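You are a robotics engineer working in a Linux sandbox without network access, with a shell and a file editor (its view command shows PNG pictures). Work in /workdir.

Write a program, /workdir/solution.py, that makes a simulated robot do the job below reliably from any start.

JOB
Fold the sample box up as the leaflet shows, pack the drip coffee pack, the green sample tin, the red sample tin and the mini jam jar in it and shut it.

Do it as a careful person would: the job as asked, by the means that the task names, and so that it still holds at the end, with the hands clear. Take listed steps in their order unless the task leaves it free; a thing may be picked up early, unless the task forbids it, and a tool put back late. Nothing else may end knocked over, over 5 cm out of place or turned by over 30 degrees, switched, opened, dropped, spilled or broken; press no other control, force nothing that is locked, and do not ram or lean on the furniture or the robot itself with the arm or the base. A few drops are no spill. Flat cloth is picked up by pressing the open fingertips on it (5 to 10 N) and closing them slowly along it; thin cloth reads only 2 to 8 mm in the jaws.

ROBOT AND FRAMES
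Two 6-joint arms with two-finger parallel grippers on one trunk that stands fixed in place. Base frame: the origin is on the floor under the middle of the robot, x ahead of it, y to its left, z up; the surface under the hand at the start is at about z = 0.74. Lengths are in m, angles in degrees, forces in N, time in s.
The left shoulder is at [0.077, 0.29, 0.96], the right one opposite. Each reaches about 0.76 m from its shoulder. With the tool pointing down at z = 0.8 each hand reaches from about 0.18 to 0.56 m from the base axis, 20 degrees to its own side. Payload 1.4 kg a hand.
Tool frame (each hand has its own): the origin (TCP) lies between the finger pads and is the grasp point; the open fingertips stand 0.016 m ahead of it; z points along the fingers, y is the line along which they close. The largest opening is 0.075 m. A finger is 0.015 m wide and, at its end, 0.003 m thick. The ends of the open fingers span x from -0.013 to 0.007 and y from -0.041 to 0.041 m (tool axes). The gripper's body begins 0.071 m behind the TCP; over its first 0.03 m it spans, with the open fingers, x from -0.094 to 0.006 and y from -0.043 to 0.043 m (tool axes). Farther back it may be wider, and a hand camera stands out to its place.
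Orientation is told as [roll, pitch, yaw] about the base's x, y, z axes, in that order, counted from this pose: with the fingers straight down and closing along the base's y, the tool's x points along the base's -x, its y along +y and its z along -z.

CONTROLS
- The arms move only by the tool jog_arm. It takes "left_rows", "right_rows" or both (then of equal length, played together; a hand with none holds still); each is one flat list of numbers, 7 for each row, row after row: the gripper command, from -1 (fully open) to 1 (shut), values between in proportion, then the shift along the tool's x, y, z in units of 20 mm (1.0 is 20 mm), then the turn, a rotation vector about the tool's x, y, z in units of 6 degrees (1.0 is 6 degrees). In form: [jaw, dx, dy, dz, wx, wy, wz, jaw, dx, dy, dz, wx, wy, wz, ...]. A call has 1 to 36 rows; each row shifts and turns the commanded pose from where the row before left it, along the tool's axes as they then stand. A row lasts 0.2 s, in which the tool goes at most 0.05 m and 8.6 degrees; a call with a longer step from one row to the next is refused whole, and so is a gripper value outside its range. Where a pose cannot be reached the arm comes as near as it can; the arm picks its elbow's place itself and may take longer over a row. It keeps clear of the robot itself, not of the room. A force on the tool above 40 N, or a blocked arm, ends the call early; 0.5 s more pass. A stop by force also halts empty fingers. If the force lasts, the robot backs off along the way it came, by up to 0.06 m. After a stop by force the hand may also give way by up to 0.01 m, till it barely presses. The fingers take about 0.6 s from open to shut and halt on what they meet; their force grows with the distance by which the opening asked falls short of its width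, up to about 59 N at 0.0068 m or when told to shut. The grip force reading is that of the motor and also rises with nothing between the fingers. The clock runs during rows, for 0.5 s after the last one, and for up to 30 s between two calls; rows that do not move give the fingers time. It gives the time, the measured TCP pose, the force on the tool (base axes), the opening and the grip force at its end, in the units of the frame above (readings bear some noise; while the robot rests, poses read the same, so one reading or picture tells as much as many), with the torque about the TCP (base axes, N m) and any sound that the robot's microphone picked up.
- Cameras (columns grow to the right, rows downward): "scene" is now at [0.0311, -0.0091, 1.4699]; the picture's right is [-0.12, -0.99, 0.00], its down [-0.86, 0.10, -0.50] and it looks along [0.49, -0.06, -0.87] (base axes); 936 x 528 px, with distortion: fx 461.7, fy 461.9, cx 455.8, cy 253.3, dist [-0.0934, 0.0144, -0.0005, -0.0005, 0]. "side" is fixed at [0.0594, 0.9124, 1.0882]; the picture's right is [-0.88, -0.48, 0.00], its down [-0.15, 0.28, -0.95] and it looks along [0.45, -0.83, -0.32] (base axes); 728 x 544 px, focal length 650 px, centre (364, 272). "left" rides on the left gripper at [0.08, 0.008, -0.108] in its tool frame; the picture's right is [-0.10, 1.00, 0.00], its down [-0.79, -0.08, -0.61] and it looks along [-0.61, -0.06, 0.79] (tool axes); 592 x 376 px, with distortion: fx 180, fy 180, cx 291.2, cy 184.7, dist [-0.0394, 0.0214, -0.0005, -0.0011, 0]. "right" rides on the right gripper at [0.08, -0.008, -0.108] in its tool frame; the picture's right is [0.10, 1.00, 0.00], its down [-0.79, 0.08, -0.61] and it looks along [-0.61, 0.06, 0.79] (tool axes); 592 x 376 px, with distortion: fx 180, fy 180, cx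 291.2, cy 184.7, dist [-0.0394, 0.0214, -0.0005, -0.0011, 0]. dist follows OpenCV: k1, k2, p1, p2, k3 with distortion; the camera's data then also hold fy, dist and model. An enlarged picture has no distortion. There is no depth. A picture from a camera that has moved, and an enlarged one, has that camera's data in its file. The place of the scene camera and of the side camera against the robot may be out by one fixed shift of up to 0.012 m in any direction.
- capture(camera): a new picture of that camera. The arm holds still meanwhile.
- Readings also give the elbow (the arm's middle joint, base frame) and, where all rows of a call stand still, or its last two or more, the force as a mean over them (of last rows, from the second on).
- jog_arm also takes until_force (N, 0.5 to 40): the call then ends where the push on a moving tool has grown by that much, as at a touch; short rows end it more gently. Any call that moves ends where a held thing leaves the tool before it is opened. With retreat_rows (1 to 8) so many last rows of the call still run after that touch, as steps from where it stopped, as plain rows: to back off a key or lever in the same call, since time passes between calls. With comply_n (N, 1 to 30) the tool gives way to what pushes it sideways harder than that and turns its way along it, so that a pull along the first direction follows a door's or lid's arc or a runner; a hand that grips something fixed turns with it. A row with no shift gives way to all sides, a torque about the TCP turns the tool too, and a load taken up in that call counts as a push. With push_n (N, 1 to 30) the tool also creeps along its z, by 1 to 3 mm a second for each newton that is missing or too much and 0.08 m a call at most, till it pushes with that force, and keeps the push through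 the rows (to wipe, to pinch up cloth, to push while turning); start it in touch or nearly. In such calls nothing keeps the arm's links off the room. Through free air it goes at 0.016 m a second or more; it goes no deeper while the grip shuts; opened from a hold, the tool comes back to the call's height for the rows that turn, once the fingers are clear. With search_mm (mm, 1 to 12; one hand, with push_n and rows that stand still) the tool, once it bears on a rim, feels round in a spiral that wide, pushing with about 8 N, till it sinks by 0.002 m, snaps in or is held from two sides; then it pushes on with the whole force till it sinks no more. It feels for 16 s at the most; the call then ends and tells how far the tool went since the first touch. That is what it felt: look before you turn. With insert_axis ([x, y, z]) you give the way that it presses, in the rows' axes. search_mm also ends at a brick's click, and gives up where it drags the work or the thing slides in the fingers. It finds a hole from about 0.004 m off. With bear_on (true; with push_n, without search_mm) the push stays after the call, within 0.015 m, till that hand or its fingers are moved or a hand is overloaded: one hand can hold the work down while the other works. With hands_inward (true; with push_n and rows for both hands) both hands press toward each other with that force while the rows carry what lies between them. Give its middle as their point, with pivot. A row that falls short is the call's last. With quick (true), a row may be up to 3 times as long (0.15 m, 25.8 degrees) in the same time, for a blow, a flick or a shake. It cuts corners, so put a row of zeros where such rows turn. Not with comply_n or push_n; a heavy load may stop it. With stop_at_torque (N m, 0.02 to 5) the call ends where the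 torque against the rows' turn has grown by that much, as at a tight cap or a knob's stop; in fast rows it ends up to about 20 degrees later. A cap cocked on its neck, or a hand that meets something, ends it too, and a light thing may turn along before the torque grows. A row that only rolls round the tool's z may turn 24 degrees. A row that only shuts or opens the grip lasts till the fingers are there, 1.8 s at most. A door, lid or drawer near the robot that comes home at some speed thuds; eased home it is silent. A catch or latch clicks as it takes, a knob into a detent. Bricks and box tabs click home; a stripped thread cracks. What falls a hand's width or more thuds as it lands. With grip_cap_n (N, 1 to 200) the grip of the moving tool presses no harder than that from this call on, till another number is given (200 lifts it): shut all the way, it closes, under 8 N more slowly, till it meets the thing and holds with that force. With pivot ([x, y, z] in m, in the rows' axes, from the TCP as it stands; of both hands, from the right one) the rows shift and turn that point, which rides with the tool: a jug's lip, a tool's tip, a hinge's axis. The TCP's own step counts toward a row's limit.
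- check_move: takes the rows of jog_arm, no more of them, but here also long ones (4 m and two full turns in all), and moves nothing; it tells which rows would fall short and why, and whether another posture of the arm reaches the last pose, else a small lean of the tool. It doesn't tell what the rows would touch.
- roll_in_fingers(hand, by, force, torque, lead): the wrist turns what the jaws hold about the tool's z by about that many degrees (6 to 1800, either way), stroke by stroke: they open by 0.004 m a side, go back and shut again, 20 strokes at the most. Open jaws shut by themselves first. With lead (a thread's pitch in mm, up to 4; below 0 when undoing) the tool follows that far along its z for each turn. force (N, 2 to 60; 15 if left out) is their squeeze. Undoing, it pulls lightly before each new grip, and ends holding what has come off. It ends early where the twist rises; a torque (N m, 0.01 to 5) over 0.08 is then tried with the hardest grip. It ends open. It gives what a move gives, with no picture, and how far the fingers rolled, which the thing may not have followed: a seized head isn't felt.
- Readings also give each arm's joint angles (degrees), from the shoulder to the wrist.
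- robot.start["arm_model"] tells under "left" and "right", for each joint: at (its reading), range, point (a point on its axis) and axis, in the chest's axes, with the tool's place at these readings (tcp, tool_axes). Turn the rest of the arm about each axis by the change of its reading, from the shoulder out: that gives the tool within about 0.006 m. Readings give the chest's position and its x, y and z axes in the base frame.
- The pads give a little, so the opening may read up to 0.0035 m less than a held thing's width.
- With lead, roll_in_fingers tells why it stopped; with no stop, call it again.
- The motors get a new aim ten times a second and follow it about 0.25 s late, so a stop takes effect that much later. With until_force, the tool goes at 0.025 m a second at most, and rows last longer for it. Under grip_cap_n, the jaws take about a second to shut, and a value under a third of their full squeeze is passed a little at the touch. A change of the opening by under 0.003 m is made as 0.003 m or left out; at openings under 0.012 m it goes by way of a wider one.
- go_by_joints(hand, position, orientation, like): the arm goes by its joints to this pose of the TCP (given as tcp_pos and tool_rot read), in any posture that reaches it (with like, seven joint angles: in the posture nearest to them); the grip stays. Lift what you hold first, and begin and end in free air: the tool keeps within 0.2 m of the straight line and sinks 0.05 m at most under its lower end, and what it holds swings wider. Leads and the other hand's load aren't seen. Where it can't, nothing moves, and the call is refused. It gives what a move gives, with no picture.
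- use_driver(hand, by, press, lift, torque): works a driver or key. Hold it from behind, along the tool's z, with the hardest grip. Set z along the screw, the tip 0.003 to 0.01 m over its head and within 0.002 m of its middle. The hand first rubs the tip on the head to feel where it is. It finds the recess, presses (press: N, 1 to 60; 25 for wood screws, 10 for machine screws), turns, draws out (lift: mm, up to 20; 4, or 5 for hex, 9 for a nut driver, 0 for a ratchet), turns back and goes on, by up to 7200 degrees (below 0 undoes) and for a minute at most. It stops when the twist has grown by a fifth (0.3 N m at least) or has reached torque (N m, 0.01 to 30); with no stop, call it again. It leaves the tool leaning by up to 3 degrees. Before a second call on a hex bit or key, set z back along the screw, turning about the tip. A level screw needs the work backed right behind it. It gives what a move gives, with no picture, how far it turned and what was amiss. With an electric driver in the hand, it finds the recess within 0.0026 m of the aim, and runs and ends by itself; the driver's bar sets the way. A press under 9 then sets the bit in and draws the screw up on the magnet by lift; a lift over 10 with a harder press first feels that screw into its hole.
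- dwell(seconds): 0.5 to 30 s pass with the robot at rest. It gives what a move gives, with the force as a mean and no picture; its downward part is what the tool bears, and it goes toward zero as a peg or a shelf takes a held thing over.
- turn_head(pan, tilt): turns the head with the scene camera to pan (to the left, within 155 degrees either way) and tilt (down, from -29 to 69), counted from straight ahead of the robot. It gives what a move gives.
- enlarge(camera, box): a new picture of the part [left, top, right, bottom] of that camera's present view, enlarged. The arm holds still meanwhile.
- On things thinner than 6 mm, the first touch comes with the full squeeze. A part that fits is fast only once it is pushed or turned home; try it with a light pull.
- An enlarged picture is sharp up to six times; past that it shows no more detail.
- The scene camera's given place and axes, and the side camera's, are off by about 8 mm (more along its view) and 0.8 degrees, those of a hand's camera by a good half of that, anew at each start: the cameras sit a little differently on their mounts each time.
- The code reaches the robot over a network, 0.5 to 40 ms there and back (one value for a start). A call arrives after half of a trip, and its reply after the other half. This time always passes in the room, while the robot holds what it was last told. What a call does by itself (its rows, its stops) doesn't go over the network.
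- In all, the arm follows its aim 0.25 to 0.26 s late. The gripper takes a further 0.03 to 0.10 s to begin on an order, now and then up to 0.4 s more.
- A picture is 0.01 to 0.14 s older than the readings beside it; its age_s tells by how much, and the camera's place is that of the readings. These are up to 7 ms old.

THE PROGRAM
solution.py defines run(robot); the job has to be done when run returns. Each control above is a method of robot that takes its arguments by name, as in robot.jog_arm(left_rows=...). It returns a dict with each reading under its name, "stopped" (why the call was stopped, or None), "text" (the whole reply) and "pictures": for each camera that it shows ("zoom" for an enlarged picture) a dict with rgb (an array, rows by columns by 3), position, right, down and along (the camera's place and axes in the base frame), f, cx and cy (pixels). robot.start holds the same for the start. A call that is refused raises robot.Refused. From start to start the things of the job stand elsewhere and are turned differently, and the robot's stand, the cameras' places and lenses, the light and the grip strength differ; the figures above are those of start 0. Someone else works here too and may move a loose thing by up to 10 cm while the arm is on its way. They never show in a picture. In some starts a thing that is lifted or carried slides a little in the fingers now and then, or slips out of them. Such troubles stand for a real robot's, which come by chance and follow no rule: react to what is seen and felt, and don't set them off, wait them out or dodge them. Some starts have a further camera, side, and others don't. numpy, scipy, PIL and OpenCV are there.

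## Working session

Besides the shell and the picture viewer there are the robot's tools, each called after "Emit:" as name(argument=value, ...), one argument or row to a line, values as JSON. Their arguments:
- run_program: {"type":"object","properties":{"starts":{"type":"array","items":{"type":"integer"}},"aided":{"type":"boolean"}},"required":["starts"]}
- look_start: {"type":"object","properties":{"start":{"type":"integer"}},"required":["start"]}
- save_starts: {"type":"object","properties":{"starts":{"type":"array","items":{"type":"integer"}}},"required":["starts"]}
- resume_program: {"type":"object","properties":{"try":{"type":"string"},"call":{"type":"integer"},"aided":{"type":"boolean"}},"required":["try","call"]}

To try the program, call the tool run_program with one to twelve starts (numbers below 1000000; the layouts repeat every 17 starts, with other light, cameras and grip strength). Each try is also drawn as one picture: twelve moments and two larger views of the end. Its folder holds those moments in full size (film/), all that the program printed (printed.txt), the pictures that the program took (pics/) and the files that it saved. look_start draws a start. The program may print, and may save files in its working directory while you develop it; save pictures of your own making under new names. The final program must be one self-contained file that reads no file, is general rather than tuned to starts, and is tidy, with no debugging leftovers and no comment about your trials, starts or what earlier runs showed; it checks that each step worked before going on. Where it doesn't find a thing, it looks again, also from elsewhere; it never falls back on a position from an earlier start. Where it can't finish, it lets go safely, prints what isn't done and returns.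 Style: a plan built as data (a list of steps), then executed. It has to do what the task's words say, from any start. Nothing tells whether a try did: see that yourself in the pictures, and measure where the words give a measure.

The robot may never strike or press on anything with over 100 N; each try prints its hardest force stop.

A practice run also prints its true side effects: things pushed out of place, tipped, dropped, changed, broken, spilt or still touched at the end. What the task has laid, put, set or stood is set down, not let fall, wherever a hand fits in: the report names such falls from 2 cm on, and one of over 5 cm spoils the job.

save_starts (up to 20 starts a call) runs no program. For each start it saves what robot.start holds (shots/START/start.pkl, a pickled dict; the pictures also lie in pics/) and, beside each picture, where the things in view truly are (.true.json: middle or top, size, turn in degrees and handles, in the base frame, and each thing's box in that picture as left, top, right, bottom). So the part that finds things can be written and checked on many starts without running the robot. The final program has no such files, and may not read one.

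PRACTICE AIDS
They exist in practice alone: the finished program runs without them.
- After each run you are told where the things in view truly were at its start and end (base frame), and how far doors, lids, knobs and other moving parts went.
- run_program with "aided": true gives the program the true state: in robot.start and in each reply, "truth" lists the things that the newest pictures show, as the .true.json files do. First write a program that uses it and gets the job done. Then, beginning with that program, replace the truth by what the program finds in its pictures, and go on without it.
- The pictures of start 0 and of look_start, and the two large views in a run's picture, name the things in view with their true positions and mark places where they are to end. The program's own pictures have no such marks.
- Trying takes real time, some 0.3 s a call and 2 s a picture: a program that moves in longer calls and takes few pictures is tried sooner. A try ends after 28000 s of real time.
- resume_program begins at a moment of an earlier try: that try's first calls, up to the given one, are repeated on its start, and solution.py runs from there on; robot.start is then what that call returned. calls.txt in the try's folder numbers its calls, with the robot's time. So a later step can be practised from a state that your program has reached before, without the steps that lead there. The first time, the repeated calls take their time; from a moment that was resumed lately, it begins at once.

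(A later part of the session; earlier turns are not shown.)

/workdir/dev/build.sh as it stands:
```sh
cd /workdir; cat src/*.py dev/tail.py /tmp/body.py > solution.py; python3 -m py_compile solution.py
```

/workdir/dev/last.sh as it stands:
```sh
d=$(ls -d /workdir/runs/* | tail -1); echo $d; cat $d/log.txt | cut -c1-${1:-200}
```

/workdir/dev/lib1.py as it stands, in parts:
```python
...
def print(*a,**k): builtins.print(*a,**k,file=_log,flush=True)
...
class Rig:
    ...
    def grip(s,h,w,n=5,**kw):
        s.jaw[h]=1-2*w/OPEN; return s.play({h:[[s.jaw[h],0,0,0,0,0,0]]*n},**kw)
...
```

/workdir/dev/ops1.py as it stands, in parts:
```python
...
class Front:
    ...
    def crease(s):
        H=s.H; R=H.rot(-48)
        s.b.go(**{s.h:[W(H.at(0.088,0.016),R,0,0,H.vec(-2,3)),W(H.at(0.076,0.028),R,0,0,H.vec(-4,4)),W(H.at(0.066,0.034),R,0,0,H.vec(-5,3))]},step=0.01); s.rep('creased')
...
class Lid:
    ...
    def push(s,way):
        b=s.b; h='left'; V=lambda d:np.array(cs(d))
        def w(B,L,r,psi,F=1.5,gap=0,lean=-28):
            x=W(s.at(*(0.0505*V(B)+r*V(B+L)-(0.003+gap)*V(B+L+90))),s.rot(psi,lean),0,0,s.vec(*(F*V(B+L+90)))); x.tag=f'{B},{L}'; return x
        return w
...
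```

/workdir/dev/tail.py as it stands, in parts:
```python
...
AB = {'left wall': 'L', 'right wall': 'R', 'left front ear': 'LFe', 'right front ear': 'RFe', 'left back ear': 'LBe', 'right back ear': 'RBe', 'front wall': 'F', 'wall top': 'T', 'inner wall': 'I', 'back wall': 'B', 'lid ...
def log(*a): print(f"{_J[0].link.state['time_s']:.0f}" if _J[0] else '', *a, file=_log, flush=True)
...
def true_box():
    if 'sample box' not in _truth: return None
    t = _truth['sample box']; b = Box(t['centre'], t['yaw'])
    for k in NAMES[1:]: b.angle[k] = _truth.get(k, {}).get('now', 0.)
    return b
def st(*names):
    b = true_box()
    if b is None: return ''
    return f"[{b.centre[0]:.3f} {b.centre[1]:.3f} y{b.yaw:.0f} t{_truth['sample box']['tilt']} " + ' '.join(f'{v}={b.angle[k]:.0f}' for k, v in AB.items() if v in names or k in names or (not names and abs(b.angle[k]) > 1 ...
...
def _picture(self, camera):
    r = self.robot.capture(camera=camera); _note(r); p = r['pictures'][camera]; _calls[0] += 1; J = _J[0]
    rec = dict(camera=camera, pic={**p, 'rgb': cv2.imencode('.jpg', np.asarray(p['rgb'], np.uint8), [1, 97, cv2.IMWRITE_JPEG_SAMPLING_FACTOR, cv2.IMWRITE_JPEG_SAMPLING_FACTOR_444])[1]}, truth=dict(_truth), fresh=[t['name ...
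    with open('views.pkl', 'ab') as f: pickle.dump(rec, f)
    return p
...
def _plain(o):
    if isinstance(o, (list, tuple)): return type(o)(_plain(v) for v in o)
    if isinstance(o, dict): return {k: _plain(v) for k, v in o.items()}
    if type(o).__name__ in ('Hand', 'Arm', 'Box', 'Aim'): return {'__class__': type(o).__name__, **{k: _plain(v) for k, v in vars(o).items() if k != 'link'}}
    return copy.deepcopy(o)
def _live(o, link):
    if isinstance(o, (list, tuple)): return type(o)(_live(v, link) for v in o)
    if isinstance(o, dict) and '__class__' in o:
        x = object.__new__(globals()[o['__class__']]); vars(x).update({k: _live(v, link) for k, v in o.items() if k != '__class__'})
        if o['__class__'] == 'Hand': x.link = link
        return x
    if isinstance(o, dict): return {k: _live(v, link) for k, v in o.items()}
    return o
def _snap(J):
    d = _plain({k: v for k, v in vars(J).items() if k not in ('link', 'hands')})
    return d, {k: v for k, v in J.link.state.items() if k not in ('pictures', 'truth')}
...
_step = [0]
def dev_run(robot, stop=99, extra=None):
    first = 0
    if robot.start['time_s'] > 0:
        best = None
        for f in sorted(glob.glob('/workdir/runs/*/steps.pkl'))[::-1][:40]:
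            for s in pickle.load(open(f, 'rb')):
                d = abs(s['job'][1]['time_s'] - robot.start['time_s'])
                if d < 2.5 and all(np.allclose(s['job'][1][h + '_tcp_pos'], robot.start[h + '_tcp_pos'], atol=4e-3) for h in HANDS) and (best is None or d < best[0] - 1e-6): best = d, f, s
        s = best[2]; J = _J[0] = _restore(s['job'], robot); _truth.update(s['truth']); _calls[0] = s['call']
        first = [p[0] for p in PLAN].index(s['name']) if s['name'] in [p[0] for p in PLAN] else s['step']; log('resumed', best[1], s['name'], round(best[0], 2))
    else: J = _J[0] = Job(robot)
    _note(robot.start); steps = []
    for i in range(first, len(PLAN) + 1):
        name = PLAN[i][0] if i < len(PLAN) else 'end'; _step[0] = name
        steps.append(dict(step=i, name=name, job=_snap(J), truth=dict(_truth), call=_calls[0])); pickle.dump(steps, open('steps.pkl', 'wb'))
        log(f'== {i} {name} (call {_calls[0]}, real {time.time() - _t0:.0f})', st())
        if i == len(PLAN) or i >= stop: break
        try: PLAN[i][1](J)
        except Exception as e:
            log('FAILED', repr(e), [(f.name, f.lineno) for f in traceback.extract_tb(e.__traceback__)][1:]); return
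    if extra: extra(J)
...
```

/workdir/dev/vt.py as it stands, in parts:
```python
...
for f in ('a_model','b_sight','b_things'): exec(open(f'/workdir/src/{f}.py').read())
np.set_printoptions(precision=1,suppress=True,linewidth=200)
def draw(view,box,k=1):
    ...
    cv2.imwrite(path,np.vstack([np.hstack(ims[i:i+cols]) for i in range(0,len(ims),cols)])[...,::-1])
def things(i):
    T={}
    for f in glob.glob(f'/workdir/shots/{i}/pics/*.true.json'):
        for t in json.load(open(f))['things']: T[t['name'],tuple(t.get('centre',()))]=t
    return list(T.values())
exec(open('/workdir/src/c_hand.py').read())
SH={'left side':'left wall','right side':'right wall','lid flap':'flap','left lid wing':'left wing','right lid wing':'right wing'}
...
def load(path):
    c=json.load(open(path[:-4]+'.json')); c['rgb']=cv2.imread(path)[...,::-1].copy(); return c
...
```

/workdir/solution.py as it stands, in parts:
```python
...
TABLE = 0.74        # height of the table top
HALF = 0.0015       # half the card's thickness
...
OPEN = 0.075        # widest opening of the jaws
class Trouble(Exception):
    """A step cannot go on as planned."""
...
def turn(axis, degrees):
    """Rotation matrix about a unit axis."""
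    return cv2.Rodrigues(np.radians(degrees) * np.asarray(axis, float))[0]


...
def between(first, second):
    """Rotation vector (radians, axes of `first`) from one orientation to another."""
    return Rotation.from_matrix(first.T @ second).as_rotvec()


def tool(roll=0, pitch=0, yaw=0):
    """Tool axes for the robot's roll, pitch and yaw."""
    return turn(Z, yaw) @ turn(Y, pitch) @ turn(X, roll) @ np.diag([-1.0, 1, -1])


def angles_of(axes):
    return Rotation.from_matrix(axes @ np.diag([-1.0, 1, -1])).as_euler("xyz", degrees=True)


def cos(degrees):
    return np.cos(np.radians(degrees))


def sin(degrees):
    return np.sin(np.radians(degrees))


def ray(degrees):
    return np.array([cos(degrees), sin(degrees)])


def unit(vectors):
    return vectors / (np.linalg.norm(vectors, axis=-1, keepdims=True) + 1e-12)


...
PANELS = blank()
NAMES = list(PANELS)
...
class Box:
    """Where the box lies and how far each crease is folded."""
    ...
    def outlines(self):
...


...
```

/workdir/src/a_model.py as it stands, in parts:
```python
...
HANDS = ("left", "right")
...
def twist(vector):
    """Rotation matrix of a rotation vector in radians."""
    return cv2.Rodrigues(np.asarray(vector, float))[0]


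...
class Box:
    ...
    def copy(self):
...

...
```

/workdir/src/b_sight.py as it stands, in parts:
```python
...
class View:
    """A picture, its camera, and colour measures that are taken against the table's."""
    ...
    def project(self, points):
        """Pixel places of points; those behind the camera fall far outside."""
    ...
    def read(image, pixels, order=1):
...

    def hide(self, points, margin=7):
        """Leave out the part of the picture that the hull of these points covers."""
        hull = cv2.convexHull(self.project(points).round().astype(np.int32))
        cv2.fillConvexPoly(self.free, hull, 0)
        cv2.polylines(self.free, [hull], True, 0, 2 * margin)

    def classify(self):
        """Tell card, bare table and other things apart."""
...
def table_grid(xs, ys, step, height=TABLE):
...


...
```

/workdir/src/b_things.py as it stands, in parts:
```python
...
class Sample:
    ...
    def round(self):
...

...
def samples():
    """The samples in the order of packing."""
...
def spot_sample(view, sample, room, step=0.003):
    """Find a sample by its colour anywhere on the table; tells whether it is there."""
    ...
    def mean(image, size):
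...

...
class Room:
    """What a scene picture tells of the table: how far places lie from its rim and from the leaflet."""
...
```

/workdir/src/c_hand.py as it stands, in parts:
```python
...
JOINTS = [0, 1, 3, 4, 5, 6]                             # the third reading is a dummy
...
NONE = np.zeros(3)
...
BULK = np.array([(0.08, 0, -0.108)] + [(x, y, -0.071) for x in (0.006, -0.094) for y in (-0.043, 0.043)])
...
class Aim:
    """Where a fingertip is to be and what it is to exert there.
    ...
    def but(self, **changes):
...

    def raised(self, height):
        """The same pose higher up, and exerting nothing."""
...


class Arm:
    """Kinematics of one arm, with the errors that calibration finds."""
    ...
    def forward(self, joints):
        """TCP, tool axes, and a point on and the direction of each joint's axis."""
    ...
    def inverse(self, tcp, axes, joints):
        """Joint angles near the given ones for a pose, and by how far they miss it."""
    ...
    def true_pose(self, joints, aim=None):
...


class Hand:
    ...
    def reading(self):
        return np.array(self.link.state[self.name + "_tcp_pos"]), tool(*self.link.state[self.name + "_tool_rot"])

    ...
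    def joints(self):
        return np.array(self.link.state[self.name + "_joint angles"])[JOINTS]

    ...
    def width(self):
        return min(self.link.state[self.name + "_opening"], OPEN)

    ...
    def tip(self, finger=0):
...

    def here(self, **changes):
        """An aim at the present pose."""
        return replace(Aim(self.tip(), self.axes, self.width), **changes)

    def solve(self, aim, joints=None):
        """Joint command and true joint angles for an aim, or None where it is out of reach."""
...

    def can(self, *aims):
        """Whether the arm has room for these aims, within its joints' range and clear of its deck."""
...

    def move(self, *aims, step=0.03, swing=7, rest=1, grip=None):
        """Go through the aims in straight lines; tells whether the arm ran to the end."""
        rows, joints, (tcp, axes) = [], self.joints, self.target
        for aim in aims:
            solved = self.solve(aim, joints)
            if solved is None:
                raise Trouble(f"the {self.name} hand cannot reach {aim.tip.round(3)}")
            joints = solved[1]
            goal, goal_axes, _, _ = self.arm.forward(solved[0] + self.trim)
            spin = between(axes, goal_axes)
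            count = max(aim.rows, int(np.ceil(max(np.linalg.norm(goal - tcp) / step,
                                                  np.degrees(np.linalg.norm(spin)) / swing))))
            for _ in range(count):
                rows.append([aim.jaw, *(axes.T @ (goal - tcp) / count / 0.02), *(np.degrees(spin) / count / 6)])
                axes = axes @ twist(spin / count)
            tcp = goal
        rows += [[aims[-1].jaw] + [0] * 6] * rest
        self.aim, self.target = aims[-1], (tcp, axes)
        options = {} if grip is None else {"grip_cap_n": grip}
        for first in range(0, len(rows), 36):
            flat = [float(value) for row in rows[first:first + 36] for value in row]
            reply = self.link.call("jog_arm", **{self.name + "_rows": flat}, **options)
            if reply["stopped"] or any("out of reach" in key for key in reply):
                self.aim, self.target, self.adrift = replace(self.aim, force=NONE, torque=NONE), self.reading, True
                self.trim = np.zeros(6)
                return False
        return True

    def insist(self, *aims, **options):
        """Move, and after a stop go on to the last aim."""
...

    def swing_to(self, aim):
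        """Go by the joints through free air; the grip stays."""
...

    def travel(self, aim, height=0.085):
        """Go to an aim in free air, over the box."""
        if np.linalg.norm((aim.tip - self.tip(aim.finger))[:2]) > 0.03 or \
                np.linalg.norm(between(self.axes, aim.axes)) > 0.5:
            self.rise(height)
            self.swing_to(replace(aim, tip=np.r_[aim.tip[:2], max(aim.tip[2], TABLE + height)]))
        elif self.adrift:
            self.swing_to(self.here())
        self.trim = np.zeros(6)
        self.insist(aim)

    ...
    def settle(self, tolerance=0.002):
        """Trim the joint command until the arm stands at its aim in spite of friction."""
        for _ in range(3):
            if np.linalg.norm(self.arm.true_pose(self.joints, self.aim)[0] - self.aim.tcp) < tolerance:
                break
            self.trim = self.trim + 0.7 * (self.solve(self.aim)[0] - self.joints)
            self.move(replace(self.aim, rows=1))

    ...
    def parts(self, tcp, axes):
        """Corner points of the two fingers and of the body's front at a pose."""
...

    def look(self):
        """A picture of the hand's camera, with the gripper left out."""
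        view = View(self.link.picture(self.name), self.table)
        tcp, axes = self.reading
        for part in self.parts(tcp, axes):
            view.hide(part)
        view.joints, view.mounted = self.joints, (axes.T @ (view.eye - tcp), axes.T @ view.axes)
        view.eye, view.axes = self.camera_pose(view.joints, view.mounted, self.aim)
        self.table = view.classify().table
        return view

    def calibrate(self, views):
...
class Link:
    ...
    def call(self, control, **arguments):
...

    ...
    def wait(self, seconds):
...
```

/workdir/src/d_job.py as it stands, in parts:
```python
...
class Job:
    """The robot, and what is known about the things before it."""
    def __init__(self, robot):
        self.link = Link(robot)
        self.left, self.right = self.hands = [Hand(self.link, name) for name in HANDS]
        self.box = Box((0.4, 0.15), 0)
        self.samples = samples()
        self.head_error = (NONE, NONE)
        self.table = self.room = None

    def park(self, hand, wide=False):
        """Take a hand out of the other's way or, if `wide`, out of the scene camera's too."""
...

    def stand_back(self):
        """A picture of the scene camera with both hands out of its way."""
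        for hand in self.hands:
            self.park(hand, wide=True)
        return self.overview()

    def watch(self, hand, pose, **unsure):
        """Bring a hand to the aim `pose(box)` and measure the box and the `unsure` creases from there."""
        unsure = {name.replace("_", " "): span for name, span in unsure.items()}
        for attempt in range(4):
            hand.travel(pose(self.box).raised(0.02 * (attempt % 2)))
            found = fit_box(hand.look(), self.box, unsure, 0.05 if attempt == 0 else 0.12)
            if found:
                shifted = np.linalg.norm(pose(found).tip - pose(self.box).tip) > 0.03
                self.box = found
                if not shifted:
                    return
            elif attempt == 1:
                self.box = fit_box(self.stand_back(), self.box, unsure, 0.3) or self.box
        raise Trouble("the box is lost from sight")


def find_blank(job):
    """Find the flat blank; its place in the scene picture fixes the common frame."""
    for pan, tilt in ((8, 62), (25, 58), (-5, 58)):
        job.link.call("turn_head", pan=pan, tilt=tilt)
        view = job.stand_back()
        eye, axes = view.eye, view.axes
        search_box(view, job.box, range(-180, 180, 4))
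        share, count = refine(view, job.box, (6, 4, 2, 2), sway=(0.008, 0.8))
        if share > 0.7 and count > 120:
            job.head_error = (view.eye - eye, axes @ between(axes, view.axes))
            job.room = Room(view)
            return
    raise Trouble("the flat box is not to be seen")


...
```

```bash
cd /workdir; python3 - <<'E'
s=open('src/d_job.py').read()
s=s.replace('''    def watch(self, hand, pose, **unsure):
        """Bring a hand to the aim `pose(box)` and measure the box and the `unsure` creases from there."""
        unsure = {name.replace("_", " "): span for name, span in unsure.items()}
''','''    def watch(self, hand, pose, unsure=()):
        """Bring a hand to the aim `pose(box)` and measure the box and the `unsure` creases from there."""
''')
s=s.replace("found = fit_box(hand.look(), self.box, unsure,","found = fit_box(self.look(hand), self.box, unsure,")
s=s.replace('''    def stand_back(self):''','''    def look(self, hand):
        """A picture of one hand's camera, with the other hand left out."""
        other = self.right if hand is self.left else self.left
        return hand.look(other.parts(*other.arm.true_pose(other.joints, other.aim)))

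    def stand_back(self):''')
open('src/d_job.py','w').write(s)
s=open('src/c_hand.py').read()
s=s.replace('''    def look(self):
        """A picture of the hand's camera, with the gripper left out."""''','''    def look(self, hidden=()):
        """A picture of the hand's camera, with the gripper and the `hidden` solids left out."""''')
s=s.replace('''        self.table = view.classify().table
        return view
''','''        for part in hidden:
            view.hide(part)
        self.table = view.classify().table
        return view
''')
s=s.replace('''    def move(self, *aims, step=0.03''','''    def bearable(self, aim, limit=0.09):
        """The aim with no more force than a command within `limit` of it gives."""
        solved = self.solve(aim)
        lead = np.linalg.norm(self.arm.forward(solved[0])[0] - self.arm.forward(solved[1] - self.arm.offsets)[0]) if solved else 0
        share = limit / max(lead, limit)
        return aim.but(force=share * aim.force, torque=share * aim.torque)

    def move(self, *aims, step=0.03''')
s=s.replace("self.aim, self.target, self.adrift = replace(self.aim, force=NONE, torque=NONE), self.reading, True","self.aim, self.target, self.adrift = self.aim.raised(0), self.reading, True")
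s=s.replace("self.swing_to(replace(aim, tip=np.r_[aim.tip[:2], max(aim.tip[2], TABLE + height)]))","self.swing_to(aim.raised(max(0, TABLE + height - aim.tip[2])))")
s=s.replace("self.move(replace(self.aim, rows=1))","self.move(self.aim.but(rows=1))")
s=s.replace("return replace(Aim(self.tip(), self.axes, self.width), **changes)","return Aim(self.tip(), self.axes, self.width).but(**changes)")
s=s.replace('''    def travel(self, aim, height=0.085):''','''    def let_go(self, height=0.07):
        """Stop pressing and go straight up."""
        self.insist(self.aim.raised(0), self.aim.raised(height), rest=0)

    def travel(self, aim, height=0.085):''')
open('src/c_hand.py','w').write(s)
s=open('src/b_sight.py').read()
s=s.replace('''        hull = cv2.convexHull(self.project(points).round().astype(np.int32))
        cv2.fillConvexPoly(self.free, hull, 0)
        cv2.polylines(self.free, [hull], True, 0, 2 * margin)''','''        pixels = self.project(points)
        pixels = pixels[pixels[:, 0] > -9e3].round().astype(np.int32)
        if len(pixels):
            cv2.fillConvexPoly(self.free, cv2.convexHull(pixels), 0)
            cv2.polylines(self.free, [cv2.convexHull(pixels)], True, 0, 2 * margin)''')
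open('src/b_sight.py','w').write(s)
E
cat > src/e_move.py <<'E'


# ---------------------------------------------------------------------- moving the box

def blend(first, second, share):
    return Box(first.centre + share * (second.centre - first.centre), first.yaw + share * (second.yaw - first.yaw), first.angle)


def swept(stops):
    """Corners of the box all along a way through these stops."""
    return np.vstack([np.vstack(blend(a, b, share).outlines())
                      for a, b in zip(stops, stops[1:]) for share in np.linspace(0, 1, 9)])


def work_pose(job, ideal, far_side, near_side):
    """The pose nearest to the ideal (x, y, yaw) in which the points `far_side` are clear
    of the leaflet and the point `near_side` is not too close to the left shoulder."""
    def misfit(pose):
        box = Box(pose, pose[2])
        room = job.room.read(job.room.from_leaflet, [box.at(*point) for point in far_side])
        lack = np.r_[0.012 - room, 0.302 - box.at(*near_side)[0]]
        return np.r_[(pose - ideal) / [0.01, 0.02, 4], np.maximum(lack, 0) / 0.002]

    pose = least_squares(misfit, np.array(ideal, float), x_scale=[0.01, 0.02, 4], diff_step=1e-3).x
    return Box(pose, pose[2], job.box.angle)


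def way_to(job, goal):
    """Stops on the way to a goal that keep the box off the leaflet."""
    def room(stops):
        return min(job.room.read(job.room.from_leaflet, swept(stops)).min(), 0.008)

    ways = [[job.box, blend(job.box, goal, 0.5), goal] for _ in range(4)]
    for k, way in enumerate(ways):
        way[1].centre[0] -= 0.02 * k
    return max(ways, key=room)


def shift_box(job, goal, press=17):
    """Slide the box to a goal under the left hand's fingertips."""
    hand = job.left

    def on_base(box, force=NONE):
        return Aim(box.at(0, 0.01, HALF), box.axes @ tool(0, 0, -90), force=force)

    for attempt in range(7):
        job.watch(hand, lambda box: on_base(box).raised(0.08))
        slack = 1 + attempt // 3
        if np.linalg.norm(job.box.centre - goal.centre) < 0.008 * slack and abs(job.box.yaw - goal.yaw) < 2.5 * slack:
            return
        stops = way_to(job, goal)
        drag = press * (0.45 * unit(goal.centre - job.box.centre) - Z)
        hand.insist(on_base(job.box).raised(0.008), on_base(job.box, -press * Z).but(rows=3))
        hand.move(*[hand.bearable(on_base(box, drag)) for box in stops], step=0.015, swing=4)
        hand.insist(on_base(goal, -press * Z))
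        reached = hand.here(width=OPEN)
        hand.insist(reached, reached.raised(0.03), rest=0)
        job.box = Box(reached.tip - goal.axes @ [0, 0.01, 0], goal.yaw, job.box.angle)
    raise Trouble("the box does not slide into place")


def flat_pose(job):
    """Where the walls are folded."""
    return work_pose(job, (0.40, 0.16, 0), [(0.15, 0), (0.14, 0.134), (0.14, -0.134), (0.124, 0.255), (0.066, 0.32)], (-0.0865, 0))


def lay_out_blank(job):
    shift_box(job, flat_pose(job))


# ------------------------------------------------------------------ moving the samples

def find_samples(job, wanted=None):
    """Find samples with the scene camera, turning the head if need be."""
    missing = list(wanted or job.samples)
    for attempt in range(3):
        if attempt:
            job.link.call("turn_head", pan=job.pan - (20 if attempt == 1 else 0), tilt=62)
        view = job.stand_back()
        missing = [sample for sample in missing if not spot_sample(view, sample, job.room)]
        if not missing and attempt != 1:
            return
    raise Trouble(f"the {missing[0].name} is not to be seen")


def grasp(place, yaw, lean, width):
    """The aim that has the finger pads about a sample."""
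    axes = tool(0, lean, yaw)
    return Aim(place + 0.011 * Z + 0.008 * axes[:, 2] * [1, 1, 0], axes, width)


def choose_grasp(job, sample, put, leans):
    """Yaw and lean for taking a sample such that `put(yaw, lean)` can follow, or None."""
    others = [other for other in job.samples if other is not sample]
    yaws = range(-60, 121, 15) if sample.round else [(sample.yaw + 90) % 180 - 90 + k for k in (-180, 0, 180)]
    choices = []
    for yaw in yaws:
        for lean in leans:
            aim = grasp(sample.place, yaw, lean, OPEN)
            fingers = aim.tip + np.array([(x, y, 0) for x in (0.007, -0.015, -0.035) for y in (-0.045, 0.045)]) @ aim.axes.T
            camera = aim.tcp + aim.axes @ BULK[0]
            gaps = [min(other.gap(fingers).min(), max(other.gap(camera) - 0.025, camera[2] - TABLE - 0.06)) for other in others]
            turning = np.degrees(np.linalg.norm(between(aim.axes, put(yaw, lean).axes)))
            choices.append((abs(lean) / 10 + abs(yaw - 30) / 90 + turning / 90 + max(0, 0.012 - min(gaps)) / 0.003, yaw, lean))
    for _, yaw, lean in sorted(choices):
        aims = [grasp(sample.place, yaw, lean, OPEN), put(yaw, lean)]
        if abs(yaw) < 150 and job.right.can(*aims, *[aim.raised(0.08) for aim in aims]):
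            return yaw, lean
    return None


def sight_sample(job, sample, reach):
    """Measure a sample's place with the right hand's camera; tells whether it was near the expected."""
    view, expected = job.look(job.right), sample.place
    if fit_sample(view, sample, reach) < 0.45:
        if not spot_sample(view, sample, job.room):
            find_samples(job, [sample])
        return False
    return np.linalg.norm(sample.place - expected) < reach


def holds(hand, sample):
    return abs(hand.width - sample.size[1] + 0.002) < 0.007


def take(job, sample, put, leans):
    """Grip a sample; returns the yaw and lean of the grip."""
    hand = job.right
    for _ in range(6):
        choice = choose_grasp(job, sample, put, leans)
        if choice is None:
            return None
        yaw, lean = choice
        turned = yaw - sample.yaw
        hand.travel(grasp(sample.place, yaw, lean, OPEN).raised(0.07))
        if not sight_sample(job, sample, 0.024):
            continue
        hand.insist(grasp(sample.place, sample.yaw + turned, lean, OPEN).raised(0.032))
        if not sight_sample(job, sample, 0.008):
            continue
        aim = grasp(sample.place, sample.yaw + turned, lean, OPEN)
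        hand.insist(aim.raised(0.028))
        hand.settle(0.003)
        hand.insist(aim, step=0.015)
        if hand.tip()[2] < aim.tip[2] + 0.012:
            hand.settle(0.003)
            hand.move(aim.but(width=sample.size[1], squeeze=OPEN, rows=3), rest=6, grip=sample.grip)
            if holds(hand, sample):
                return sample.yaw + turned, lean
        hand.insist(aim.but(rows=3), aim.raised(0.07))
    raise Trouble(f"the {sample.name} cannot be gripped")


def carry(job, sample, put, leans, height):
    """Take a sample and set it down at the aim `put(yaw, lean)`; tells whether it got there."""
    hand = job.right
    choice = take(job, sample, put, leans)
    if choice is None:
        return False
    offset = (hand.tip() - grasp(sample.place, *choice, 0).tip) @ hand.axes[:, 0]
    start, hand.trim = hand.aim, np.zeros(6)

    def goal():
        aim = put(*choice)
        return aim.but(tip=aim.tip + offset * aim.axes[:, 0] * [1, 1, 0], width=start.width, squeeze=OPEN)

    arrived = hand.move(start.raised(height), goal().raised(height), step=0.025) or hand.move(goal().raised(height))
    if arrived and holds(hand, sample):
        if height > 0.06:
            job.box = fit_box(job.look(hand), job.box, (), 0.12) or job.box
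            hand.insist(goal().raised(height))
        hand.settle()
        hand.move(goal().raised(0.008), step=0.015)
    if not holds(hand, sample):
        hand.insist(hand.here(tip=hand.aim.tip + 0.02 * Z, width=OPEN))
        find_samples(job, [sample])
        return False
    hand.settle()
    hand.insist(goal().but(force=-3 * Z, rows=3))
    free = hand.here(width=start.width + 0.008, rows=4)
    hand.trim = np.zeros(6)
    hand.insist(free, free.raised(0.02).but(rows=3), free.raised(0.07), step=0.02)
    sample.place = np.r_[(put(*choice).tip - 0.008 * free.axes[:, 2])[:2], TABLE]
    sample.yaw += angles_of(put(*choice).axes)[2] - choice[0]
    return True


def clear_work_place(job):
    """Set aside the samples that stand where the blank and the hands have to go, or too far off."""
    pose = flat_pose(job)
    way = swept(way_to(job, pose))

    def clear(sample, place):
        x, y, _ = pose.of(place)
        return ((y < -0.36 - sample.radius or x > 0.17 + sample.radius)
                and np.linalg.norm((way - place)[:, :2], axis=1).min() > sample.radius + 0.035
                and np.linalg.norm(place[:2] - job.right.arm.points[0, :2]) < 0.51)

    def cost(sample, place):
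        gap = min(other.gap(place) for other in job.samples if other is not sample) - sample.radius
        edge = job.room.read(job.room.from_rim, [place])[0] - sample.radius
        return max(0, 0.035 - gap) / 0.003 + max(0, 0.03 - edge) / 0.002 + np.linalg.norm(place - sample.place) / 0.2

    for _ in range(10):
        waiting = [sample for sample in job.samples if not clear(sample, sample.place)]
        if not waiting:
            job.park(job.right)
            return
        sample = min(waiting, key=lambda s: s.place[0] + s.place[1])
        spots = [spot for spot in table_grid((0.29, 0.56), (-0.44, -0.15), 0.01).reshape(-1, 3) if clear(sample, spot + 0.012 * (X + Y))]
        for spot in sorted(spots, key=partial(cost, sample))[:60:6]:
            def put(yaw, lean):
                return grasp(spot, yaw if sample.round else 0, lean, OPEN)

            if choose_grasp(job, sample, put, LEANS):
                carry(job, sample, put, LEANS, 0.045)
                break
        else:
            raise Trouble(f"the {sample.name} cannot be set aside")
    raise Trouble("the work place does not get clear")


LEANS = (0, -10, -20, -30, -38)
E
cat > src/f_fold.py <<'E'


# ------------------------------------------------------------------ folding the panels

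class Plane:
    """The upright plane across a crease: u runs outward from the crease, z upward."""

    def __init__(self, box, name, along=0.0):
        panel = PANELS[name]
        self.origin = box.at(*(panel.hinge + along * np.abs(panel.axis)))
        self.out = box.axes @ panel.outward
        self.outer = int(panel.outward.sum())     # the finger on the outer side

    def way(self, u, z):
        return u * self.out + z * Z

    def at(self, u, z):
        return self.origin + self.way(u, z)

    def of(self, point):
        return np.array([self.out, Z]) @ (point - self.origin)

    def axes(self, roll, lean=0):
        """Tool axes for closing in the plane; roll lifts the outer finger, lean tips the hand sideways."""
        across = self.outer * self.out
        return turn(np.cross(self.out, Z), roll) @ np.c_[np.cross(Z, across), across, -Z] @ turn(Y, lean)


def span(length, inset, angle, roll):
    """Opening at which the outer finger holds a panel at an angle, the inner one `inset` inside its crease."""
    if angle - roll < 90:
        return length * cos(angle - roll) + inset * cos(roll) + HALF
    return (inset * sin(angle) + HALF) / sin(angle - roll)


def stroke(hand, plane, length, angle, lean, top, last_roll=40, dwell=5, press=22):
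    """Bend a panel up by one stroke, to `top` at the most.

    The inner finger pins the card beside the crease.  The outer one closes on the panel's
    edge and lifts it as the hand rolls about the inner fingertip."""
    flat = angle < 22
    angle = 0 if flat else angle
    roll = first_roll = -2.3 if flat else np.interp(angle, [22, 35, 70], [0, 1, 12])
    inset = min(0.045, (OPEN - 0.0055 - length * cos(angle - roll)) / cos(roll))
    aim = Aim(plane.at(-inset, HALF), plane.axes(roll, lean), OPEN, -plane.outer)
    hand.insist(aim.raised(0.008))
    hand.settle()

    def pressing(force, share):
        return hand.bearable(aim.but(force=-force * Z, torque=np.cross(share * OPEN * plane.out, -force * Z), rows=2))

    hand.insist(pressing(7, 0.5), pressing(press + 2, 0.5 * flat))
    hand.trim = np.zeros(6)
    aim = aim.but(tip=hand.tip(aim.finger))
    inset = np.clip(-plane.of(aim.tip)[0], inset - 0.004, inset + 0.002)
    hand.insist(pressing(press + 2, 0.5 * flat).but(width=span(length, inset, angle, roll), squeeze=0.008, rows=4), rest=3, grip=12)
    edge = length * sin(angle - roll) - inset * sin(roll)

    def bending(roll, angle, least):
        width = span(length, inset, angle, roll)
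        return hand.bearable(aim.but(axes=plane.axes(roll, lean), width=width, force=-press * Z,
                                     squeeze=np.clip(width - least, 0, 0.007)))

    aims = []
    for roll in first_roll + (last_roll - first_roll) * np.array([0.06, 0.17, 0.3, 0.43, 0.56, 0.68, 0.8, 0.9, 1]):
        angle = np.clip(roll + np.degrees(np.arcsin(min(1, (inset * sin(roll) + edge) / length))), angle, roll + 75)
        aims.append(bending(roll, min(angle, top), span(length, inset, top, roll)))
        if angle > top - 8:
            break
    if hand.move(*aims, step=0.02, swing=8, grip=12) and (angle - roll > 42 or angle > top - 8):
        least = span(length, inset, top, roll)
        hand.move(*[bending(roll, a, least - 0.003) for a in np.linspace(min(angle, top), top, 6)[1:]], step=0.02, rest=2, grip=18)
        if dwell and hand.width < least + 0.004:
            hand.link.wait(dwell)
    width, back = hand.width, max(first_roll, 4)
    aim = aim.but(tip=hand.tip(aim.finger))
    opening = [aim.but(axes=plane.axes(roll - (roll - back) * k / 8, lean), width=width + (OPEN - width) * k / 4, force=-11 * Z)
               for k in range(1, 5)]
    aim = aim.but(axes=plane.axes(back, lean))
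    hand.insist(*opening, aim.but(force=-8 * Z), aim, aim.raised(0.008), step=0.02, rest=0)


def fold(job, name, goal, top, along=0.0, lean=0, **options):
    """Fold a panel up with the left hand till it stays at `goal` or more."""
    for _ in range(9):
        job.watch(job.left, lambda box: Aim(Plane(box, name, along).at(0.005, 0.075), Plane(box, name).axes(0, lean)),
                  {name: (0, 110)})
        if job.box.angle[name] >= goal:
            return
        stroke(job.left, Plane(job.box, name, along), PANELS[name].length, job.box.angle[name], lean, top, **options)
    raise Trouble(f"the {name} does not stay up")


def hold_down(job, hand, place, axes, width, force=20):
    """Press the card to the table, so that the other hand can work on it."""
    def landing(box):
        return Aim(box.at(*place, HALF), box.axes @ axes, width)

    job.watch(hand, lambda box: landing(box).raised(0.075))
    aim = landing(job.box)
    hand.insist(aim.raised(0.01), aim.but(force=-4 * Z, rows=2))
    hand.insist(hand.bearable(aim.but(tip=hand.tip(), force=-force * Z)), step=0.015)


def fold_ear(job, side, end, goal):
    """Sweep an ear in with one finger; a back ear is then pinched flat to its wall, to set it."""
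    name, s, e = f"{side} {end} ear", 1 if side == "right" else -1, 1 if end == "back" else -1
    hand = job.left if end == "back" else job.right
    sweeping = turn(Y, 6 * s) @ tool(0, -30 * (e < 0), 90)
    pinching = turn(X, -16) @ tool(0, 0, 90)

    def aim(box, out, inward, axes=sweeping, finger=-s, width=0.045, push=(0, 0), height=0.01, **more):
        """`out` runs from the ear's crease along its wall, `inward` toward the box's middle."""
        lead = 0 if axes is pinching else 0.0065 if e > 0 else 0.016
        return Aim(box.at(s * (0.0865 - inward), e * (0.076 + lead + out), height), box.axes @ axes, width, finger,
                   box.axes @ [-s * push[1], e * push[0], 0], **more)

    for attempt in range(5):
        job.watch(hand, lambda box: aim(box, 0.034, -0.02, height=0.075), {name: (0, 130 if attempt else 20)})
        angle, at = job.box.angle[name], partial(aim, job.box)
        if angle >= goal:
            return
        if angle < 45 or end == "front":
            hand.insist(at(0.034, -0.02, height=0.013))
            hand.settle(0.004)
            hand.trim = np.zeros(6)
            arc = [at(*0.034 * ray(a), push=2.2 * ray(a + 90)) for a in range(15, 91, 15)]
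            hand.move(at(0.034, -0.005), *arc, at(-0.006, 0.034, push=(-2.2, 0)), at(-0.014, 0.033, push=(-2.4, 0)), step=0.02, rest=2)
            hand.insist(at(-0.002, 0.034, push=(-1.2, 0)), at(0.012, 0.034, push=(-0.5, 0)), at(0.028, 0.03), step=0.025, rest=0)
        if end == "back":
            at = partial(at, axes=pinching, finger=s, width=0.055, height=0.014)
            hand.insist(at(0.042, 0.032))
            hand.settle(0.004)
            hand.trim = np.zeros(6)
            hand.move(at(0.01, 0.03, push=(-2, 0)), at(-0.02, 0.03, push=(-2.5, 0)), step=0.02)
            hand.move(at(-0.02, 0.028, width=0.034, push=(-2, 0), rows=2), at(-0.02, 0.012, width=0.014, push=(-1, 0), rows=3), rest=4, grip=10)
            job.link.wait(5)
            hand.insist(at(-0.02, 0.03, rows=3), at(0.022, 0.03), rest=0)
        hand.let_go()
    raise Trouble(f"the {name} does not stay in")


def fold_back_ears(job):
    hold_down(job, job.right, (0, -0.15), tool(0, -28, 90), OPEN)
    for side in ("right", "left"):
        fold_ear(job, side, "back", 85)
    job.right.let_go()


def fold_front_ears(job):
    hold_down(job, job.left, (0.01, 0.04), turn(X, -10) @ tool(), 0.02)
    for side in ("right", "left"):
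        fold_ear(job, side, "front", 52)
    job.left.let_go()
    job.park(job.right)
E
python3 - <<'E'
s=open('/workdir/src/d_job.py').read()
s=s.replace('''    for pan, tilt in ((8, 62), (25, 58), (-5, 58)):
        job.link.call("turn_head", pan=pan, tilt=tilt)''','''    for job.pan in (8, 25, -8):
        job.link.call("turn_head", pan=job.pan, tilt=62)''').replace("self.table = self.room = None","self.table = self.room = self.pan = None")
open('/workdir/src/d_job.py','w').write(s)
E
cat > src/z_plan.py <<'E'


# --------------------------------------------------------------------------- the plan

PLAN = [
    ("find the flat box", find_blank),
    ("calibrate the left arm", partial(calibrate, side="left")),
    ("calibrate the right arm", partial(calibrate, side="right")),
    ("find the samples", find_samples),
    ("clear the work place", clear_work_place),
    ("lay the blank out", lay_out_blank),
    ("fold the right wall up", partial(fold, name="right wall", goal=72, top=138)),
    ("fold the left wall up", partial(fold, name="left wall", goal=72, top=138, lean=-15)),
    ("fold the back ears in", fold_back_ears),
    ("fold the front ears in", fold_front_ears),
]
E
cat >> dev/tail.py <<'E'
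def _fit(view, box, unsure, reach=0.05, _f=fit_box):
    t = time.process_time(); b = _f(view, box, unsure, reach); T = true_box()
    if b is None: log('  fit FAILED', st()); return b
    s = f'  fit {(b.centre - box.centre)[:2] * 1000} {b.yaw - box.yaw:.0f}'
    if T: s += f' err {(b.centre - T.centre)[:2] * 1000} {b.yaw - T.yaw:.1f} ' + ' '.join(f'{AB[k]}={b.angle[k]:.0f}/{T.angle[k]:.0f}' for k in NAMES[1:] if k in unsure or abs(b.angle[k] - T.angle[k]) > 6)
    else: s += ' ' + ' '.join(f'{AB[k]}={b.angle[k]:.0f}' for k in unsure)
    log(s, f'({time.process_time() - t:.1f}s)'); return b
fit_box = _fit
def true_sample(s):
    c = [t for k, t in _truth.items() if s.name.split()[-1] in k and 'centre' in t]
    return min(c, key=lambda t: np.linalg.norm(t['centre'][:2] - s.place[:2])) if c else None
def _fs(view, s, reach, twirl=9, _f=fit_sample):
    p = s.place; c = _f(view, s, reach, twirl); t = true_sample(s)
    log(f'  {s.name} {c:.2f} {s.place[:2] * 1000} moved {(s.place - p)[:2] * 1000}', f"err {(s.place[:2] - t['centre'][:2]) * 1000} z{t['centre'][2]} t{t['tilt']}" if t else ''); return c
fit_sample = _fs
def _holds(hand, s, _f=holds):
    ok = _f(hand, s)
    if not ok: log('  not held', hand.width)
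    return ok
holds = _holds
def _stroke(hand, plane, length, angle, *a, _f=stroke, **k):
    _f(hand, plane, length, angle, *a, **k)
E
sed -i '$d' dev/tail.py; sed -i '$d' dev/tail.py; cat /tmp/body.py; sh dev/build.sh; python3 -c "import solution"; python3 -m pyflakes solution.py 2>/dev/null | head
```

```text
def run(robot): dev_run(robot)
```

Emit:
run_program(
  starts=[13],
  aided=true,
)

```text
start 13: the program crashed; ended at 0 s after 0 calls; force stops 0; side effects: none; picture: runs/089_start13/film.png
truly, at the start (base frame, m): sample box middle [0.504, 0.278, 0.741], turned 21.0 degrees; drip coffee pack middle [0.328, -0.077, 0.754], turned -89.0 degrees; sample box inside top [0.504, 0.28, 0.743], turned 21.0 degrees; sample tin middle [0.463, -0.03, 0.754], turned 137.0 degrees; sample tin middle [0.31, 0.029, 0.754], turned 178.0 degrees; mini jam jar middle [0.536, 0.051, 0.757], turned 80.0 degrees; sample box left side middle [0.4, 0.238, 0.741], turned to 0.0 degrees (shut 90.0, open 0.0); sample box left back ear middle [0.363, 0.335, 0.741], turned to 0.0 degrees (shut 90.0, open 0.0); sample box left front ear middle [0.438, 0.14, 0.741], turned to -0.0 degrees (shut 90.0, open 0.0); sample box left lid wing middle [0.335, 0.434, 0.741], turned to 0.0 degrees (shut 90.0, open 0.0); sample box back wall middle [0.467, 0.376, 0.741], turned to -0.0 degrees (shut 90.0, open 0.0); sample box front wall middle [0.542, 0.181, 0.741], turned to -0.0 degrees (shut 90.0, open 0.0); sample box wall top middle [0.552, 0.155, 0.741], turned to -0.0 degrees (shut 90.0, open 0.0); sample box lid middle [0.431, 0.468, 0.741], turned to 0.0 degrees (shut 90.0, open 0.0); sample box inner wall middle [0.562, 0.128, 0.741], turned to -0.0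 degrees (shut 90.0, open 0.0); sample box right side middle [0.608, 0.319, 0.741], turned to 0.0 degrees (shut 90.0, open 0.0)
truly, at the end (base frame, m): sample box middle [0.504, 0.278, 0.741], turned 21.0 degrees; drip coffee pack middle [0.328, -0.077, 0.754], turned -89.0 degrees; sample box inside top [0.504, 0.28, 0.743], turned 21.0 degrees; sample tin middle [0.463, -0.03, 0.754], turned 137.0 degrees; sample tin middle [0.31, 0.029, 0.754], turned 178.0 degrees; mini jam jar middle [0.536, 0.051, 0.757], turned 80.0 degrees; sample box left side middle [0.4, 0.238, 0.741], turned to 0.0 degrees (shut 90.0, open 0.0); sample box left back ear middle [0.363, 0.335, 0.741], turned to 0.0 degrees (shut 90.0, open 0.0); sample box left front ear middle [0.438, 0.14, 0.741], turned to -0.0 degrees (shut 90.0, open 0.0); sample box left lid wing middle [0.335, 0.434, 0.741], turned to 0.0 degrees (shut 90.0, open 0.0); sample box back wall middle [0.467, 0.376, 0.741], turned to -0.0 degrees (shut 90.0, open 0.0); sample box front wall middle [0.542, 0.181, 0.741], turned to -0.0 degrees (shut 90.0, open 0.0); sample box wall top middle [0.552, 0.155, 0.741], turned to -0.0 degrees (shut 90.0, open 0.0); sample box lid middle [0.431, 0.468, 0.741], turned to 0.0 degrees (shut 90.0, open 0.0); sample box inner wall middle [0.562, 0.128, 0.741], turned to -0.0 degrees (shut 90.0, open 0.0); sample box right side middle [0.608, 0.319, 0.741], turned to 0.0 degrees (shut 90.0, open 0.0)
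truly, parts that move: sample box left side turns from 90 (shut) to 0 (open) degrees: 0 at the start, 0 to 0 on the way, 0 at the end; sample box left back ear turns from 90 (shut) to 0 (open) degrees: 0 at the start, 0 to 0 on the way, 0 at the end; sample box left front ear turns from 90 (shut) to 0 (open) degrees: -0 at the start, -0 to -0 on the way, -0 at the end; sample box left lid wing turns from 90 (shut) to 0 (open) degrees: 0 at the start, 0 to 0 on the way, 0 at the end; sample box back wall turns from 90 (shut) to 0 (open) degrees: -0 at the start, -0 to -0 on the way, -0 at the end; sample box front wall turns from 90 (shut) to 0 (open) degrees: -0 at the start, -0 to -0 on the way, -0 at the end; sample box wall top turns from 90 (shut) to 0 (open) degrees: -0 at the start, -0 to -0 on the way, -0 at the end; sample box lid turns from 90 (shut) to 0 (open) degrees: 0 at the start, 0 to 0 on the way, 0 at the end
Traceback (most recent call last):
  File "solution.py", line 1500, in run
    def run(robot): dev_run(robot)
                    ~~~~~~~^^^^^^^
  File "solution.py", line 1468, in dev_run
    steps.append(dict(step=i, name=name, job=_snap(J), truth=dict(_truth), call=_calls[0])); pickle.dump(steps, open('steps.pkl', 'wb'))
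                                                                                             ~~~~~~~~~~~^^^^^^^^^^^^^^^^^^^^^^^^^^^^^^^^
_pickle.PicklingError: Can't pickle <class '<run_path>.Sample'>: import of module '<run_path>' failed
```

```bash
cd /workdir; sh dev/last.sh 170
```

```text
/workdir/runs/089_start13
```

```bash
cd /workdir; python3 - <<'E'
s=open('dev/tail.py').read()
s=s.replace("    if type(o).__name__ in ('Hand', 'Arm', 'Box', 'Aim'): return {'__class__': type(o).__name__, **{k: _plain(v) for k, v in vars(o).items() if k != 'link'}}",
"    if type(o).__name__ in ('Hand', 'Arm', 'Box', 'Aim', 'Sample', 'Room'): return {'__class__': type(o).__name__, **{k: _plain(v) for k, v in vars(o).items() if k not in ('link', 'tint')}}")
s=s.replace("        if o['__class__'] == 'Hand': x.link = link\n","        if o['__class__'] == 'Hand': x.link = link\n        if o['__class__'] == 'Sample': y = [s for s in samples() if s.name == x.name][0]; vars(y).update({k: v for k, v in vars(x).items() if k not in ('slot', 'grip', 'size')}); return y\n")
s=s.replace("job=_snap(J), step=_step[0])","job=_snap(J, 'room'), step=_step[0])")
s=s.replace('''def _snap(J):
    d = _plain({k: v for k, v in vars(J).items() if k not in ('link', 'hands')})''','''def _snap(J, *skip):
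    d = _plain({k: v for k, v in vars(J).items() if k not in ('link', 'hands') + skip})''')
open('dev/tail.py','w').write(s)
E
cat > dev/dry.py <<'E'
# dry run: kinematics only, pictures faked; catches exceptions, unreachable aims and deck conflicts
import sys,glob,pickle,traceback
for f in sorted(glob.glob('/workdir/src/*.py')): exec(compile(open(f).read(),f,'exec'))
exec(open('/workdir/dev/vt.py').read().split("np.set_print")[0].split('\n')[0]); exec('def things'+open('/workdir/dev/vt.py').read().split('def things')[1].split('exec(')[0])
np.set_printoptions(precision=3,suppress=True,linewidth=200)
class R:
    Refused=KeyboardInterrupt
    def __init__(s,i):
        s.start=pickle.load(open(f'/workdir/shots/{i}/start.pkl','rb')); s.s={k:v for k,v in s.start.items() if k!='pictures'}; s.arm={h:Arm(s.start,h) for h in HANDS}; s.t=0
        s.c={h:(np.array(s.s[h+'_tcp_pos']),tool(*s.s[h+'_tool_rot'])) for h in HANDS}
    def put(s,h,p,A,q=None):
        H=getattr(J,h); q,e=s.arm[h].inverse(p,A,H.joints if q is None else q); s.c[h]=p,A
        x,_,z=(p+BULK@A.T).T; where=[f.name for f in traceback.extract_stack()][2:-3]
        if e>0.003 or ((x<0.175)&(z<0.865)).any(): print('  !',h,where,'miss %.3f'%e,'x %.3f'%x.min(),q.round())
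        s.s[h+'_joint angles']=np.insert(q,2,0); s.s[h+'_tcp_pos']=p; s.s[h+'_tool_rot']=angles_of(A)
    def out(s): return {**s.s,'stopped':None,'text':'heard: click','time_s':s.t}
    def jog_arm(s,grip_cap_n=None,**k):
        for h in HANDS:
            if h+'_rows' not in k: continue
            p,A=s.c[h]; rows=np.reshape(k[h+'_rows'],(-1,7)); s.t+=0.5+0.2*len(rows)
            for r in rows: p=p+A@r[1:4]*0.02; A=A@twist(np.radians(r[4:]*6))
            s.put(h,p,A); H=getattr(J,h); s.s[h+'_opening']=H.aim.width
            q=H.solve(H.aim.raised(0))[0]; s.s[h+'_joint angles']=np.insert(q,2,0)
        return s.out()
    def go_by_joints(s,hand,position,orientation,like): s.t+=2.5; s.put(hand,np.array(position),tool(*orientation),np.array(like)[JOINTS]); return s.out()
    def dwell(s,seconds): s.t+=seconds; return s.out()
    def turn_head(s,**k): return s.out()
class V: pass
Job.look=lambda s,h:V(); Job.overview=lambda s:V()
def fit_box(view,box,unsure,reach=0):
    b=box.copy()
    for n in unsure: b.angle[n]=min(b.angle[n]+(30 if seen.get(n) else 0),unsure[n][1],100) if b.angle[n]>=unsure[n][0] else np.mean(unsure[n]); seen[n]=1
    return b
fit_sample=lambda *a:0.8; spot_sample=lambda *a:True
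for i in map(int,sys.argv[1:]):
    rb=R(i); J=Job(rb); T=things(i); tb=[t for t in T if t['name']=='sample box'][0]; J.box=Box(tb['centre'],tb['yaw']); seen={}; J.pan=8
    v=View(rb.start['pictures']['scene']).classify(); J.room=Room(v); J.room.from_rim=J.room.from_rim*0+0.1
    for s in J.samples:
        t=[t for t in T if t['name'].split()[-1]==s.name.split()[-1]][-1 if 'red' in s.name else 0]; s.place=np.r_[t['centre'][:2],TABLE]; s.yaw=t['yaw']
    for name,f in PLAN[3:]:
        try: f(J)
        except Trouble as e: print('  trouble',name,e,[f.name for f in traceback.extract_tb(e.__traceback__)][1:])
        if name=='lay the blank out': print(i,J.box.centre[:2],round(J.box.yaw),*[s.place[:2] for s in J.samples])
    print('  t=%.0f'%rb.t)
E
python3 dev/dry.py $(seq 0 16) 2>&1 | cut -c1-190 | head -90
```

```text
0 [0.401 0.161] 0 [ 0.34 -0.24] [ 0.44 -0.26] [ 0.55 -0.33] [ 0.54 -0.24]
  t=372
1 [0.401 0.161] 0 [ 0.54 -0.24] [ 0.269 -0.268] [ 0.38 -0.24] [ 0.35 -0.32]
  t=353
2 [0.401 0.161] 0 [ 0.55 -0.37] [ 0.489 -0.297] [ 0.31 -0.24] [ 0.4  -0.24]
  t=355
3 [0.401 0.161] 0 [ 0.34 -0.24] [ 0.53 -0.26] [ 0.267 -0.307] [ 0.428 -0.258]
  t=339
4 [0.401 0.161] 0 [ 0.55 -0.32] [ 0.33 -0.26] [ 0.43 -0.24] [ 0.52 -0.24]
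  t=374
5 [0.401 0.161] 0 [ 0.306 -0.239] [ 0.54 -0.26] [ 0.55 -0.35] [ 0.404 -0.294]
  t=341
6 [0.401 0.161] 0 [ 0.52 -0.24] [ 0.33 -0.26] [ 0.43 -0.24] [ 0.55 -0.32]
  t=375
7 [0.401 0.161] 0 [ 0.54 -0.24] [ 0.44 -0.26] [ 0.34 -0.24] [ 0.54 -0.33]
  t=375
8 [0.401 0.161] 0 [ 0.45 -0.24] [ 0.29 -0.33] [ 0.36 -0.24] [ 0.55 -0.24]
  t=372
9 [0.401 0.161] 0 [ 0.54 -0.24] [ 0.31 -0.26] [ 0.55 -0.33] [ 0.45 -0.24]
  t=375
10 [0.401 0.161] 0 [ 0.55 -0.24] [ 0.326 -0.266] [ 0.47  -0.285] [ 0.4  -0.33]
  t=338
11 [0.401 0.161] 0 [ 0.55 -0.32] [ 0.4  -0.26] [ 0.51 -0.24] [ 0.29 -0.24]
  t=373
12 [0.401 0.161] 0 [ 0.46 -0.24] [ 0.291 -0.306] [ 0.428 -0.322] [ 0.36 -0.24]
  t=338
13 [0.401 0.161] 0 [ 0.52 -0.24] [ 0.33 -0.26] [ 0.43 -0.24] [ 0.55 -0.32]
  t=377
14 [0.401 0.161] 0 [ 0.49 -0.24] [ 0.39 -0.26] [ 0.55 -0.31] [ 0.29 -0.24]
  t=376
15 [0.401 0.161] 0 [ 0.46 -0.35] [ 0.46 -0.26] [ 0.55 -0.35] [ 0.36 -0.24]
  t=375
16 [0.401 0.161] 0 [ 0.53 -0.24] [ 0.34 -0.26] [ 0.44 -0.24] [ 0.55 -0.32]
  t=373
```

```bash
cd /workdir; sh dev/build.sh
```

```text
(no output)
```

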